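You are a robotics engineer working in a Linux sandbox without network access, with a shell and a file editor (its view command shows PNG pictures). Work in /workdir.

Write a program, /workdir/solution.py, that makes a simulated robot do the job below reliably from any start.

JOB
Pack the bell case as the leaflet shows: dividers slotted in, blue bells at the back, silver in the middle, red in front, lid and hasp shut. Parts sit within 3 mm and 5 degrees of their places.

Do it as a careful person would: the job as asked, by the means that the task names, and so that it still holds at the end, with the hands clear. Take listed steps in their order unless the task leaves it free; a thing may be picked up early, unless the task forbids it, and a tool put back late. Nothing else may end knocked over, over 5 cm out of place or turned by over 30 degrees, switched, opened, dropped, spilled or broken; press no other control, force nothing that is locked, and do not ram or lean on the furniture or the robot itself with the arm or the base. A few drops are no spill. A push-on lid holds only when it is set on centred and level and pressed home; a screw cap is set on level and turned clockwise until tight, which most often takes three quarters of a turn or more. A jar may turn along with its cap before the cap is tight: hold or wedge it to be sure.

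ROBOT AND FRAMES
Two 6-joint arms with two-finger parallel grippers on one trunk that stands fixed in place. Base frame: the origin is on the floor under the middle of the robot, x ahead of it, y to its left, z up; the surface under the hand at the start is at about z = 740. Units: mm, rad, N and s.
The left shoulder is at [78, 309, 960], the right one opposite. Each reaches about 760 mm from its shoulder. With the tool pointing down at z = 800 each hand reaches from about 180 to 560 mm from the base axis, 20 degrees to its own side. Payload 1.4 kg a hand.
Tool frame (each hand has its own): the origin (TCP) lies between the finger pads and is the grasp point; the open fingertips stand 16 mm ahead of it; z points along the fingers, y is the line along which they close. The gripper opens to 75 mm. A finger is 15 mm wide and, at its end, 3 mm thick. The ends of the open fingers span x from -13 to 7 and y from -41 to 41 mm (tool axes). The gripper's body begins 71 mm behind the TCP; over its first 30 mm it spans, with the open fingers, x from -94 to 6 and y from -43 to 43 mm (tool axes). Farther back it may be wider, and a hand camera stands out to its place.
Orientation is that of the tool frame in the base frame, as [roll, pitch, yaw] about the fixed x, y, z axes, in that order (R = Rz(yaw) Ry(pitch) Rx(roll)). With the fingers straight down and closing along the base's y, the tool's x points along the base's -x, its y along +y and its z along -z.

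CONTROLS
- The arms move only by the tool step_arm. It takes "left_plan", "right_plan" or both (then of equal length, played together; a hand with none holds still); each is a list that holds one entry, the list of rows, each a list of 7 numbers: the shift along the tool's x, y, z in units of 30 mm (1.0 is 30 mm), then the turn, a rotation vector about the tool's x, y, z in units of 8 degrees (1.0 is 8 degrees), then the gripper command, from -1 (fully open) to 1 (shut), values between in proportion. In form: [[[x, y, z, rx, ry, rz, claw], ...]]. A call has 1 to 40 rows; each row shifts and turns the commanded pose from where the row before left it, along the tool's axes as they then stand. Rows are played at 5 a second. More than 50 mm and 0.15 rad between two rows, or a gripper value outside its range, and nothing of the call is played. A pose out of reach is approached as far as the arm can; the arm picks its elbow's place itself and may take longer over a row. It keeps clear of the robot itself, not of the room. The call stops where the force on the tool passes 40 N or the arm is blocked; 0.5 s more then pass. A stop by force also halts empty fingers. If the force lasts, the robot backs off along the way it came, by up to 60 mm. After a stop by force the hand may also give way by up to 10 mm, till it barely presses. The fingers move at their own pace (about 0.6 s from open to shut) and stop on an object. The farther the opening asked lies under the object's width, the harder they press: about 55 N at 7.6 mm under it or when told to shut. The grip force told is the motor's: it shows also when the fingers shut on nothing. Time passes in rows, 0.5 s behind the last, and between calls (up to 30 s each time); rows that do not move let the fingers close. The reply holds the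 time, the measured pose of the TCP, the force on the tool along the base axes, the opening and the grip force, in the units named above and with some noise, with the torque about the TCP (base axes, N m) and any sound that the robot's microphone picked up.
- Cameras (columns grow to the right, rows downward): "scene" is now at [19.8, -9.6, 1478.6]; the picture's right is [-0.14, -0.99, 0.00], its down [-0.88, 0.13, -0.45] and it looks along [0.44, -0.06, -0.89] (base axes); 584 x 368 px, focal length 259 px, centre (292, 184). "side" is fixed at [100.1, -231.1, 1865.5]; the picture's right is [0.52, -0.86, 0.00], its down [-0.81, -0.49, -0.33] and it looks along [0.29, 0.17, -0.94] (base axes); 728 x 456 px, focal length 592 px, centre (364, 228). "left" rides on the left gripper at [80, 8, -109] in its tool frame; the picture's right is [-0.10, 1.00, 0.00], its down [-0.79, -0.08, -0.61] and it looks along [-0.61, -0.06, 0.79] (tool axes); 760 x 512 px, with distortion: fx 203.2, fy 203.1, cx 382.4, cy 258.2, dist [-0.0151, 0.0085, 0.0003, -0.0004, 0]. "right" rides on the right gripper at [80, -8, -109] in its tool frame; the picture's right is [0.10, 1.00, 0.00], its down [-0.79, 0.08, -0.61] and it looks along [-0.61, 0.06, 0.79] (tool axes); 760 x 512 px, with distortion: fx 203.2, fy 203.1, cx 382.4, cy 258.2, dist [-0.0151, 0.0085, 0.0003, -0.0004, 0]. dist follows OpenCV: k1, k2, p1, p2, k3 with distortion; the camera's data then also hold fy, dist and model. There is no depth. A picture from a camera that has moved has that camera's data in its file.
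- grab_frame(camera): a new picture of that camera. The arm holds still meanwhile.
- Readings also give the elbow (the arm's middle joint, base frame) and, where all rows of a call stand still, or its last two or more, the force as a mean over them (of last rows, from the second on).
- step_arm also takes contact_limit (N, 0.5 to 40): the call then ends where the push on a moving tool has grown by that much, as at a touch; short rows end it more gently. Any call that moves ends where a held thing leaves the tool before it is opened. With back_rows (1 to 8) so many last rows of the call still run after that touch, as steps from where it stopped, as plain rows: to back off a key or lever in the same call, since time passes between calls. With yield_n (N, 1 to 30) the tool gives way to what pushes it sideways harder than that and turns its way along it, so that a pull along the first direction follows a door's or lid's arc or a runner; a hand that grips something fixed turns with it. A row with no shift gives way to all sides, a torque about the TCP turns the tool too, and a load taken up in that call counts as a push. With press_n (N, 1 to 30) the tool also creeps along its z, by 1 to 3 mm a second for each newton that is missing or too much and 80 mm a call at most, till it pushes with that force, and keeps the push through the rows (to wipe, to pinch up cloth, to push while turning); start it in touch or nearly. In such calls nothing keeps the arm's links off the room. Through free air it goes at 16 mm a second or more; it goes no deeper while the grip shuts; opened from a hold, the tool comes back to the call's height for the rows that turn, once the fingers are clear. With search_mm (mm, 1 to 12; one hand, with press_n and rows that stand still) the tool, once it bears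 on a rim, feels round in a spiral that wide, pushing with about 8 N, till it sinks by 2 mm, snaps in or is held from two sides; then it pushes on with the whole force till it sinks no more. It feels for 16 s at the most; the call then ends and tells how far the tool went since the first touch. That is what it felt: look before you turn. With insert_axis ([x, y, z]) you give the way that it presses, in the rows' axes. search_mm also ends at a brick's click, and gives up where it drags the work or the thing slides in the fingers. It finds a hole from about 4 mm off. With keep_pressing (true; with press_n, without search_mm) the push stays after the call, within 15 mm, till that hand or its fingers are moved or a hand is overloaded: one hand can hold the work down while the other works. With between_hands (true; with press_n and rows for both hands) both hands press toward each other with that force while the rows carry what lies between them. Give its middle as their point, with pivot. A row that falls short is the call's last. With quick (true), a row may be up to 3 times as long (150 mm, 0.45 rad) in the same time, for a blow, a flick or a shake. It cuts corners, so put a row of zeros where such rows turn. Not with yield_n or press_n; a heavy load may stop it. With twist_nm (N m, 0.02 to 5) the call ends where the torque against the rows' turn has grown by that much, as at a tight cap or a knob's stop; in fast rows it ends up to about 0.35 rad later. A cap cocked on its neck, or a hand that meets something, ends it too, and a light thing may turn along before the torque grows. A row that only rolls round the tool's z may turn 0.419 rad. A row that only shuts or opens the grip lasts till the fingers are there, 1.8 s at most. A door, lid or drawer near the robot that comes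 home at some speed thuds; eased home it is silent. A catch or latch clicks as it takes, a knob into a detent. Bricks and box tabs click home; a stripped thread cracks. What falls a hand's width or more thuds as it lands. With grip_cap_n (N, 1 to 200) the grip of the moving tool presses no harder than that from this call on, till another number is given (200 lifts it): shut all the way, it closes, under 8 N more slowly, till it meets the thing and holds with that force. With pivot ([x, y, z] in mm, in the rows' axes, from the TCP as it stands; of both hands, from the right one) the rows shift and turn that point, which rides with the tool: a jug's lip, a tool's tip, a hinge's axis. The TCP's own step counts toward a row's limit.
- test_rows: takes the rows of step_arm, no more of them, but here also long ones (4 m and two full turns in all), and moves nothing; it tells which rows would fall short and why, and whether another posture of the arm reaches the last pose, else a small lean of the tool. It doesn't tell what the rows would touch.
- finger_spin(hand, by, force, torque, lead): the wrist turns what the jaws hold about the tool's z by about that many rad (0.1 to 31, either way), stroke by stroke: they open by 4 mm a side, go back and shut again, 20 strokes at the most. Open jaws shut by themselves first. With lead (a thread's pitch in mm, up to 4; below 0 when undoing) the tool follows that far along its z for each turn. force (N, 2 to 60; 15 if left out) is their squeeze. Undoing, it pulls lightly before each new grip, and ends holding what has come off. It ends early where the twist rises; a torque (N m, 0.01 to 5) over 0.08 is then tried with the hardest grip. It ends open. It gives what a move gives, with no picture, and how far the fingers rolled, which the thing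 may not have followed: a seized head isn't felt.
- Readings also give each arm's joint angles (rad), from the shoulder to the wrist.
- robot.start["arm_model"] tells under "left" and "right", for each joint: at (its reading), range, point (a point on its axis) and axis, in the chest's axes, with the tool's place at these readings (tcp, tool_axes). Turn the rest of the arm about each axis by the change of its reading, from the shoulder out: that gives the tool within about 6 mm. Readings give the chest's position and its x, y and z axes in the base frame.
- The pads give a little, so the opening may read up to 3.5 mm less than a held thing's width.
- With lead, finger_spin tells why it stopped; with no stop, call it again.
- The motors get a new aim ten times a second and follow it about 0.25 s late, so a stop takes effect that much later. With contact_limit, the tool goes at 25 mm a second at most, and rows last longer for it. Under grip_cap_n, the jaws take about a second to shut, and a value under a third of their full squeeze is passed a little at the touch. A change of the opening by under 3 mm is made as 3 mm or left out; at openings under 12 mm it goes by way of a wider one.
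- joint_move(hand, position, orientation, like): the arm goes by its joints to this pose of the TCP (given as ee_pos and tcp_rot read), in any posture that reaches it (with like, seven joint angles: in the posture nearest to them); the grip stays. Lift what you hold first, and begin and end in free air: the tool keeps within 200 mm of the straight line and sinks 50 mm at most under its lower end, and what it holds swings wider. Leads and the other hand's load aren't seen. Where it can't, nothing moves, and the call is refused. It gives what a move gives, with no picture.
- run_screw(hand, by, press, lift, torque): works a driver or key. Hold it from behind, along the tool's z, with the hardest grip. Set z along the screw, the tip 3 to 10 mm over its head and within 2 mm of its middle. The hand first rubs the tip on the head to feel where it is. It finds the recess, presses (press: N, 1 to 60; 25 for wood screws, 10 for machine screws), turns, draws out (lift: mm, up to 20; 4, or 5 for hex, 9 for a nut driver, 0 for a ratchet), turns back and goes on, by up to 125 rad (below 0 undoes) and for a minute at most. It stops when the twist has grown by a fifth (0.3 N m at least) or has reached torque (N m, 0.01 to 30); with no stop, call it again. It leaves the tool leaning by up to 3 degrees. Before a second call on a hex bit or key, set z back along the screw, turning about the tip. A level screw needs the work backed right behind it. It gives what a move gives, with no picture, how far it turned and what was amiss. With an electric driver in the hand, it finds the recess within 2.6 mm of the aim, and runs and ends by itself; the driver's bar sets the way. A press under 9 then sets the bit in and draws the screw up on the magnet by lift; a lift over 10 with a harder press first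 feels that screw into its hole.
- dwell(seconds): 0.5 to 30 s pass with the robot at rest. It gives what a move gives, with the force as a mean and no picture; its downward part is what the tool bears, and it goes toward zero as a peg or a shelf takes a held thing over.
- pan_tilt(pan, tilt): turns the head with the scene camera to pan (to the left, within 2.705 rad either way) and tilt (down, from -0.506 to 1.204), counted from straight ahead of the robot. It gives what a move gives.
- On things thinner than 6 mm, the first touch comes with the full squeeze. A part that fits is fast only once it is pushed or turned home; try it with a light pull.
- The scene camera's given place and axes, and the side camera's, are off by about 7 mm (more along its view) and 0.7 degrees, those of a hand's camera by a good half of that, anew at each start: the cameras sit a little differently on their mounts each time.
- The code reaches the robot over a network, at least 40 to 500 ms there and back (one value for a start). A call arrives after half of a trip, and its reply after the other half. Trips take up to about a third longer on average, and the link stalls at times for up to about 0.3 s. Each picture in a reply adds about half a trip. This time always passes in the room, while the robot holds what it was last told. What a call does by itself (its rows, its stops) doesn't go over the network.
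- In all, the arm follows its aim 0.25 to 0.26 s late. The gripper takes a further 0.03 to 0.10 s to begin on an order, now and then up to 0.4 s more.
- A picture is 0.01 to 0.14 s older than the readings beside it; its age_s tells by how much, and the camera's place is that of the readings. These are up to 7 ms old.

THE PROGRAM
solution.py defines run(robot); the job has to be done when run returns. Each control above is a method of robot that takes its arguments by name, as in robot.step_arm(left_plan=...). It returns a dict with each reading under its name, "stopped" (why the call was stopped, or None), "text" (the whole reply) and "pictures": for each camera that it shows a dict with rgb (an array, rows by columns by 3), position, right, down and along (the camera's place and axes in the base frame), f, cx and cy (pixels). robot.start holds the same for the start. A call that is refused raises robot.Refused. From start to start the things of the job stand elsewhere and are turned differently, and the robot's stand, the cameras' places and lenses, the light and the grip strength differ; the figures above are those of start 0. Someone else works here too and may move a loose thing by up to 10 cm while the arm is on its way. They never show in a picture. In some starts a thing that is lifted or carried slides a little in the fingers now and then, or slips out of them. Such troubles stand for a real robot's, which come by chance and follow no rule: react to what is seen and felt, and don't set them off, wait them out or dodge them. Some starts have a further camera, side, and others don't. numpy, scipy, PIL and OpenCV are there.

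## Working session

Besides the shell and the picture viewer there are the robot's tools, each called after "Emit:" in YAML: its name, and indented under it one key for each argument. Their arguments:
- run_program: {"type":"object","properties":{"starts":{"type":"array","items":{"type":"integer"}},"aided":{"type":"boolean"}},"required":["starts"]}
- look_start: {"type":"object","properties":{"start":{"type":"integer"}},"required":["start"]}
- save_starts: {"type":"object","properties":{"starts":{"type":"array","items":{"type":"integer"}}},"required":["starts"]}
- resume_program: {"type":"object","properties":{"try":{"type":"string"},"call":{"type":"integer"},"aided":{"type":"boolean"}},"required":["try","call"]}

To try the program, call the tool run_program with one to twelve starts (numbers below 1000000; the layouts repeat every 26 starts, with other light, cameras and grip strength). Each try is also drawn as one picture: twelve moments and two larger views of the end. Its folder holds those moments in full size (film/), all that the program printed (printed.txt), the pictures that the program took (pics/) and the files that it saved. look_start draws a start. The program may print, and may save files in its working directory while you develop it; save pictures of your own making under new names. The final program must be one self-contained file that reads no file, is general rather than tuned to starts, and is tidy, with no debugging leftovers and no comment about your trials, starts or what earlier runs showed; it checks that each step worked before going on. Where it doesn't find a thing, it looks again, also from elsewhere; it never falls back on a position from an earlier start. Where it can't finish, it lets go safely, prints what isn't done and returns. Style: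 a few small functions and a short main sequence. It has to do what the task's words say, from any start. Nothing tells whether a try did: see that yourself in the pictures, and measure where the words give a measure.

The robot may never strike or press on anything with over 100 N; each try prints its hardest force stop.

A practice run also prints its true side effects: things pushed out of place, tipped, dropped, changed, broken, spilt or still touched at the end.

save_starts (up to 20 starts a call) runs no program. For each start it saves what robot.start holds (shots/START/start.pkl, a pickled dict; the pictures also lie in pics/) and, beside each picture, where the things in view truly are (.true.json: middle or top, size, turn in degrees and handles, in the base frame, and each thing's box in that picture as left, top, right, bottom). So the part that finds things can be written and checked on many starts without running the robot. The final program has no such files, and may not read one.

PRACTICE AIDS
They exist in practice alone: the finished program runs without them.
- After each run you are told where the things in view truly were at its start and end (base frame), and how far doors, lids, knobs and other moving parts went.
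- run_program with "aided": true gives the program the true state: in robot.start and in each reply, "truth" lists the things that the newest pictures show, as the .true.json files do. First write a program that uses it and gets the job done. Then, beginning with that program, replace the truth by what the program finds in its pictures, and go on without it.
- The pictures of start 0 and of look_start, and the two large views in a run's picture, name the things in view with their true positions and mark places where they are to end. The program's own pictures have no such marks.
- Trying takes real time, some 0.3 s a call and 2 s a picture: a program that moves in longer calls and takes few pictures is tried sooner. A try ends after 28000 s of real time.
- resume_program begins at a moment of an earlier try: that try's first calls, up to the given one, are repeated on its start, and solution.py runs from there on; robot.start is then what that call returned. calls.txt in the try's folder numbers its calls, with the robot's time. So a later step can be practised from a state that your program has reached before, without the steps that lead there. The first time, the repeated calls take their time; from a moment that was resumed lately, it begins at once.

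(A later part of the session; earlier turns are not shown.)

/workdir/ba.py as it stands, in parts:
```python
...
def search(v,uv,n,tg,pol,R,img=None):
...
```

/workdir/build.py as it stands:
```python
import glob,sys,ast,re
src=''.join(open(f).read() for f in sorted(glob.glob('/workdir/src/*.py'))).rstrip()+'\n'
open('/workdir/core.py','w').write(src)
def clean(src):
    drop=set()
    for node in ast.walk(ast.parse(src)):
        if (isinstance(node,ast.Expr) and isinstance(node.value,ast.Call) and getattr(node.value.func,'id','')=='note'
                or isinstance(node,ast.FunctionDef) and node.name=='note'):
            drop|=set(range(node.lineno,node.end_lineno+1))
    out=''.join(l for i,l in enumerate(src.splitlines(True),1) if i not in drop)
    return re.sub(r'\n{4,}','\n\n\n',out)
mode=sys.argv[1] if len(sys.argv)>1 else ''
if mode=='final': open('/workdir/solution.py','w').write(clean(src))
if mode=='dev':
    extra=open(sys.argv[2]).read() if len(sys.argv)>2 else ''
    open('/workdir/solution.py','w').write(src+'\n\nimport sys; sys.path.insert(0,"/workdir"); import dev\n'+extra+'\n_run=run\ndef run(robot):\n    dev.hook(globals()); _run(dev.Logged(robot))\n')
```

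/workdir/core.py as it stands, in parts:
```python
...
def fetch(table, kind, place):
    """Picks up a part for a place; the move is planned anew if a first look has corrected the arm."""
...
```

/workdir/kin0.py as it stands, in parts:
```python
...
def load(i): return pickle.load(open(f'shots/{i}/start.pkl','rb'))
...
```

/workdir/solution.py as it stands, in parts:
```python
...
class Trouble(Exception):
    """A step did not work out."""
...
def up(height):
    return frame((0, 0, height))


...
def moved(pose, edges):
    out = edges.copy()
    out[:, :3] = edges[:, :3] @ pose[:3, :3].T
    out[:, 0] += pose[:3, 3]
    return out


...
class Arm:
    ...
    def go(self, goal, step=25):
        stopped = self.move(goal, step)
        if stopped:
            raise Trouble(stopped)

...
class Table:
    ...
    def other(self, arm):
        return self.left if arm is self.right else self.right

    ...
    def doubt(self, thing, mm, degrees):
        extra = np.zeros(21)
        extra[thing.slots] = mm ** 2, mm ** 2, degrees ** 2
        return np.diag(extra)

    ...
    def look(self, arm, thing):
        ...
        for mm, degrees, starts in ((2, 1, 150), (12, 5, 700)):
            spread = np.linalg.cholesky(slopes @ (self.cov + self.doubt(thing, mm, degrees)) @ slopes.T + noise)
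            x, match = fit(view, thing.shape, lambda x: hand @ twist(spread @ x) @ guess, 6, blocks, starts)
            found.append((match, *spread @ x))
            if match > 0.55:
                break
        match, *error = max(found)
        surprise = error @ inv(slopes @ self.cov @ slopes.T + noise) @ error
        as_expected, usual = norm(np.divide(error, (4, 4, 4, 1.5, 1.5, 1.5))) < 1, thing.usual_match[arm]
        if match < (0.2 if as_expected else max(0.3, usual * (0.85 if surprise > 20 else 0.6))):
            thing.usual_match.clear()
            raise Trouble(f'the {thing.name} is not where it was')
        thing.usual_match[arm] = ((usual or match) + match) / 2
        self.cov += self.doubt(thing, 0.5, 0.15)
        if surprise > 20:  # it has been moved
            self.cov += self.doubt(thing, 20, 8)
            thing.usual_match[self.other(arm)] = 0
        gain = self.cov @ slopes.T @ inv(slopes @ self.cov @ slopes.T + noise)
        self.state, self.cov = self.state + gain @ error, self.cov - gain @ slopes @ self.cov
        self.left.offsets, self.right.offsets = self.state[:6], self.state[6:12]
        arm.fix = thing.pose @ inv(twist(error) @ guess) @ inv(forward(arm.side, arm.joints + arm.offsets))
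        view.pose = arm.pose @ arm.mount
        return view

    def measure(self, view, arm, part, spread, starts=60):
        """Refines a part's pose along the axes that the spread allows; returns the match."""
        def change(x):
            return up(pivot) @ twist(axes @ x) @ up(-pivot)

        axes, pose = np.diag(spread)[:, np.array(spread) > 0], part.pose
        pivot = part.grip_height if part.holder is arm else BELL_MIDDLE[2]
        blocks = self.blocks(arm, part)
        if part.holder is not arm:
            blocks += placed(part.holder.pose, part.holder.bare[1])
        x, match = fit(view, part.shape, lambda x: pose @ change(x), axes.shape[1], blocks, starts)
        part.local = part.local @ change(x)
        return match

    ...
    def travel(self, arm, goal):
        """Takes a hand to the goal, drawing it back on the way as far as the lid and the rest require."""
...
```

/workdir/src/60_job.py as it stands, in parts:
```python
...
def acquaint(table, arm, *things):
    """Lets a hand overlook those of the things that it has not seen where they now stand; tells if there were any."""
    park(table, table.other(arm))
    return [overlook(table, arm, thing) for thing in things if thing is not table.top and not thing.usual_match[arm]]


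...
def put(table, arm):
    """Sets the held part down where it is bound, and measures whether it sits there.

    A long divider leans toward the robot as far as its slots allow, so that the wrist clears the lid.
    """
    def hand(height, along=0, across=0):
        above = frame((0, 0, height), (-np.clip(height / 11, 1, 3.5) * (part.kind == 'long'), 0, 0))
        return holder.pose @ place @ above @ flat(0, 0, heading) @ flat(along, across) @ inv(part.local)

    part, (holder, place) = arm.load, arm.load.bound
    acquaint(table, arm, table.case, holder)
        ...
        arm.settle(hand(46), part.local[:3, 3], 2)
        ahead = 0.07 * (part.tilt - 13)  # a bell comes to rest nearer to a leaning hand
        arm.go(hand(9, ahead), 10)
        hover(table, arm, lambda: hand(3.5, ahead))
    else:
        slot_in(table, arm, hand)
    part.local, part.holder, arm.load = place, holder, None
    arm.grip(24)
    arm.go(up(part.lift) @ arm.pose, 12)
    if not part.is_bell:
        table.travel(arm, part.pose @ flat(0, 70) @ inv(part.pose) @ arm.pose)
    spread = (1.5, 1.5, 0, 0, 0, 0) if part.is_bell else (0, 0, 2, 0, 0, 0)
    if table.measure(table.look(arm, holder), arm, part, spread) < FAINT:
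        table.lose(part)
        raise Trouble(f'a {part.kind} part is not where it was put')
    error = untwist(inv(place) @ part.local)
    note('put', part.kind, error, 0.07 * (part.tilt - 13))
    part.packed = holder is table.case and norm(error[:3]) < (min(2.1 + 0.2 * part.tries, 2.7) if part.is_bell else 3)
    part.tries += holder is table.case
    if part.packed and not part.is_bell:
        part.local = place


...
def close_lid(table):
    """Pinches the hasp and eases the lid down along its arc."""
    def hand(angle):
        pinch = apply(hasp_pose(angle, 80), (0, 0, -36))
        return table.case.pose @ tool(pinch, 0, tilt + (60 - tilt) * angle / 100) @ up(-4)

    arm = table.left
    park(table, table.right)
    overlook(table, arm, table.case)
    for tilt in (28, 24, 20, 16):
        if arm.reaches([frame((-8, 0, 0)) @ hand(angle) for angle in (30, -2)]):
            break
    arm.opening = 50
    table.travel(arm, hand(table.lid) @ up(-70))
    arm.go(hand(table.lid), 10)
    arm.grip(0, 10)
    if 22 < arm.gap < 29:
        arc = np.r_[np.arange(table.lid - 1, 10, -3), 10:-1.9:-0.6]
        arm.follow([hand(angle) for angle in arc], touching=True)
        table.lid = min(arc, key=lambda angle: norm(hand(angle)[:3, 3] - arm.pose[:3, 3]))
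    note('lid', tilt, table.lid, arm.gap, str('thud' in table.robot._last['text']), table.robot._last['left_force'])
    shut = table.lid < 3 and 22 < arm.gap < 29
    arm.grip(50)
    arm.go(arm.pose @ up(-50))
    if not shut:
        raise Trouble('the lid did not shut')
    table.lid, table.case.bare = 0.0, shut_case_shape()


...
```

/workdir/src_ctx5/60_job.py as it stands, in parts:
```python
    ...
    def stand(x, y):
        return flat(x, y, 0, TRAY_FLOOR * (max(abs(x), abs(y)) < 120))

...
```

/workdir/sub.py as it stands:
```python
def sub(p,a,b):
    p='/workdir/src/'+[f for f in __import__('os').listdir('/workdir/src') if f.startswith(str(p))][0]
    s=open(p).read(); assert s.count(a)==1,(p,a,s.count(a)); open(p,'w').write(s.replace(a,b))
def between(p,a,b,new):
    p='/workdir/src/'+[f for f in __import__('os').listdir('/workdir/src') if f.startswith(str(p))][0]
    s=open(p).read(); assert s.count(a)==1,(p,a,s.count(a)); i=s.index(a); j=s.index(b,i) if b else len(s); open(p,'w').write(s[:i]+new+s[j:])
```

```bash
cd /workdir && grep -h " lid " runs/049_*/notes.txt runs/050_*/notes.txt runs/051_*/notes.txt | cut -c1-70; tail -25 runs/051_start72/calls.txt | cut -c1-200; grep -c thud runs/051_start72/calls.txt
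```

```text
504 lid 24 -0.80 25.90 False [-1.3 -0.3  4.2]
553 lid 24 -0.80 25.90 False [-2.4 -1.3  3.3]
505 lid 24 -0.80 25.70 False [-3.0 -0.4  4.1]
411 lid 24 -0.80 25.80 False [-3.0  1.3  4.6]
465 lid 28 -0.20 25.60 False [-3.0 -0.2  4.3]
607 lid 28 0.40 25.80 False [-2.1  2.1  7.0]
575 lid 24 -0.80 25.80 False [-1.9  0.7  4.0]
435 lid 28 -0.20 25.90 False [-0.3  0.3  2.9]
515 lid 28 -0.80 25.90 False [-2.5  1.2  5.8]
630 lid 28 -0.80 25.80 False [-2.6 -1.2  3.3]
605 lid 28 -0.80 25.70 False [-3.8  0.4  3.9]
530 lid 28 -0.20 25.80 False [-2.8  1.7  4.1]
495 lid 24 -0.80 25.90 False [-3.9  0.7  5.2]
525 lid 28 0.40 25.80 True [-3.9  2.6  5.6]
495 lid 24 -0.80 25.70 False [-2.9 -0.4  4.2]
470 lid 28 -0.80 25.80 False [-3.4  2.2  3.1]
488 lid 28 -0.80 26.00 True [-3.6  1.5  5.2]
599 lid 28 0.40 25.80 False [-2.5  2.0  5.2]
595 lid 28 -0.80 25.80 False [-4.1  0.9  4.3]
604 lid 28 -0.80 26.00 False [-3.6  1.8  3.9]
441 lid 24 -0.20 25.80 False [-3.7  0.9  5.5]
512 lid 28 -0.80 25.90 False [-4.5  3.3  2.5]
681 lid 24 -0.80 25.90 True [-4.2  2.6  4.1]
712 lid 28 -0.20 25.90 False [-3.7  1.1  3.0]
674 1030.5 s grab_frame
675 1030.8 s test_rows
676 1030.8 s test_rows
677 1033.6 s step_arm
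678 1036.0 s step_arm
679 1039.6 s step_arm
680 1048.2 s step_arm
681 1051.2 s step_arm
682 1053.0 s step_arm
683 1054.4 s step_arm
684 1054.5 s test_rows
685 1054.6 s test_rows
686 1054.7 s test_rows
687 1054.8 s test_rows
688 1054.8 s test_rows
689 1060.2 s step_arm
690 1060.3 s grab_frame
691 1065.5 s step_arm
692 1067.5 s step_arm
693 1067.6 s grab_frame
694 1071.0 s step_arm
695 1073.0 s step_arm
696 1073.0 s grab_frame
697 1074.6 s step_arm
698 1081.0 s step_arm
0
```

```bash
cd /workdir
cat > t33.py <<'E'
import dev,sys,re,pickle
for d in sys.argv[1:]:
    out=[]
    with open(d+'/log.pkl','rb') as f:
        i=0
        while True:
            try: name,kw,r=pickle.load(f)
            except EOFError: break
            t=r.get('text','')
            m=[l for l in t.split('\n') if re.search('thud|click|crack|sound|heard',l)]
            if m: out.append('%d(%d rows) %s'%(i,len((kw.get('left_plan') or kw.get('right_plan') or [[]])[0]),' / '.join(m)[:150]))
            i+=1
    print(d,i,out)
E
python3 t33.py runs/050_start8[4-9] runs/050_start9[0-4] runs/051_*
```

```text
runs/050_start84 541 []
runs/050_start85 506 []
runs/050_start86 536 ['525(12 rows) heard: thud']
runs/050_start87 506 []
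runs/050_start88 481 []
runs/050_start89 499 ['488(12 rows) heard: thud']
runs/050_start90 610 []
runs/050_start91 606 []
runs/050_start92 615 []
runs/050_start93 452 []
runs/050_start94 526 []
runs/051_start72 699 ['681(12 rows) heard: thud']
runs/051_start91 726 []
```

```bash
cd /workdir && cat > e2.py <<'E'
from sub import *
between(50,"        as_expected, usual = norm(","        gain = self.cov",'''        self.judge(arm, thing, match, error, surprise)
''')
sub(50,'''    def measure(self, view, arm, part, spread, starts=60):''','''    def judge(self, arm, thing, match, error, surprise):
        """Refuses a fit that matches too poorly; after a good one that is far off, the thing counts as moved."""
        as_expected, usual = norm(np.divide(error, (4, 4, 4, 1.5, 1.5, 1.5))) < 1, thing.usual_match[arm]
        if match < (0.2 if as_expected else max(0.3, usual * (0.85 if surprise > 20 else 0.6))):
            thing.usual_match.clear()
            raise Trouble(f'the {thing.name} is not where it was')
        thing.usual_match[arm] = ((usual or match) + match) / 2
        self.cov += self.doubt(thing, 0.5, 0.15)
        if surprise > 20:
            self.cov += self.doubt(thing, 20, 8)
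            thing.usual_match[self.other(arm)] = 0

    def measure(self, view, arm, part, spread, starts=60):''')
sub(60,'''    """Sets the held part down where it is bound, and measures whether it sits there.
''','''    """Sets the held part down where it is bound.
''')
sub(60,'''    arm.go(up(part.lift) @ arm.pose, 12)
    if not part.is_bell:
        table.travel(arm, part.pose''','''    arm.go(up(part.lift) @ arm.pose, 12)
    inspect(table, arm, part)


def inspect(table, arm, part):
    """Measures whether a part that was just let go sits where it is bound."""
    holder, place = part.bound
    if not part.is_bell:
        table.travel(arm, part.pose''')
sub(60,"10:-1.9:-0.6]","10:-1.9:-0.3]")
sub(60,"str('thud' in table.robot._last['text'])","str('thud' in table.robot._last['text'])")
sub(60,'''    """Lets a hand overlook those of the things that it has not seen where they now stand; tells if there were any."""
''','''    """Parks the other hand, and lets this one overlook the things that it has not seen where they now stand."""
''')
E
python3 e2.py && python3 build.py final && python3 lint.py; awk 'length>120{print FILENAME": "FNR": "length}' solution.py; python3 build.py dev && python3 t7.py 0 0 0 4 | cut -c1-200; sed -n '/^def put/,/^def review/p' src/60_job.py
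```

```text
attrs only stored set()
0  | blu7[j26 c-1 b18 e52] r40:2 r40:2 lid[j43 c99 b-5 e80]
4  | long1[j17 c2 b63 e50] l5:4 l5:4 blu7[j17 c3 b22 e58] r24:-23 l40:-1 r24:-23 l40:-1 r24:-23 l40:8
def put(table, arm):
    """Sets the held part down where it is bound.

    A long divider leans toward the robot as far as its slots allow, so that the wrist clears the lid.
    """
    def hand(height, along=0, across=0):
        above = frame((0, 0, height), (-np.clip(height / 11, 1, 3.5) * (part.kind == 'long'), 0, 0))
        return holder.pose @ place @ above @ flat(0, 0, heading) @ flat(along, across) @ inv(part.local)

    part, (holder, place) = arm.load, arm.load.bound
    acquaint(table, arm, table.case, holder)
    heading = best_heading(table, arm, part, holder.pose @ place, part.tilt)[1]
    table.travel(arm, hand(part.lift))
    gauge(table, arm, table.look(arm, holder))
    arm.go(hand(55), 10)
    if part.is_bell:
        gauge(table, arm, table.look(arm, holder))
        arm.settle(hand(46), part.local[:3, 3], 2)
        ahead = 0.07 * (part.tilt - 13)  # a bell comes to rest nearer to a leaning hand
        arm.go(hand(9, ahead), 10)
        hover(table, arm, lambda: hand(3.5, ahead))
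    else:
        slot_in(table, arm, hand)
    part.local, part.holder, arm.load = place, holder, None
    arm.grip(24)
    arm.go(up(part.lift) @ arm.pose, 12)
    inspect(table, arm, part)


def inspect(table, arm, part):
    """Measures whether a part that was just let go sits where it is bound."""
    holder, place = part.bound
    if not part.is_bell:
        table.travel(arm, part.pose @ flat(0, 70) @ inv(part.pose) @ arm.pose)
    spread = (1.5, 1.5, 0, 0, 0, 0) if part.is_bell else (0, 0, 2, 0, 0, 0)
    if table.measure(table.look(arm, holder), arm, part, spread) < FAINT:
        table.lose(part)
        raise Trouble(f'a {part.kind} part is not where it was put')
    error = untwist(inv(place) @ part.local)
    note('put', part.kind, error, 0.07 * (part.tilt - 13))
    part.packed = holder is table.case and norm(error[:3]) < (min(2.1 + 0.2 * part.tries, 2.7) if part.is_bell else 3)
    part.tries += holder is table.case
    if part.packed and not part.is_bell:
        part.local = place


def review(table):
```

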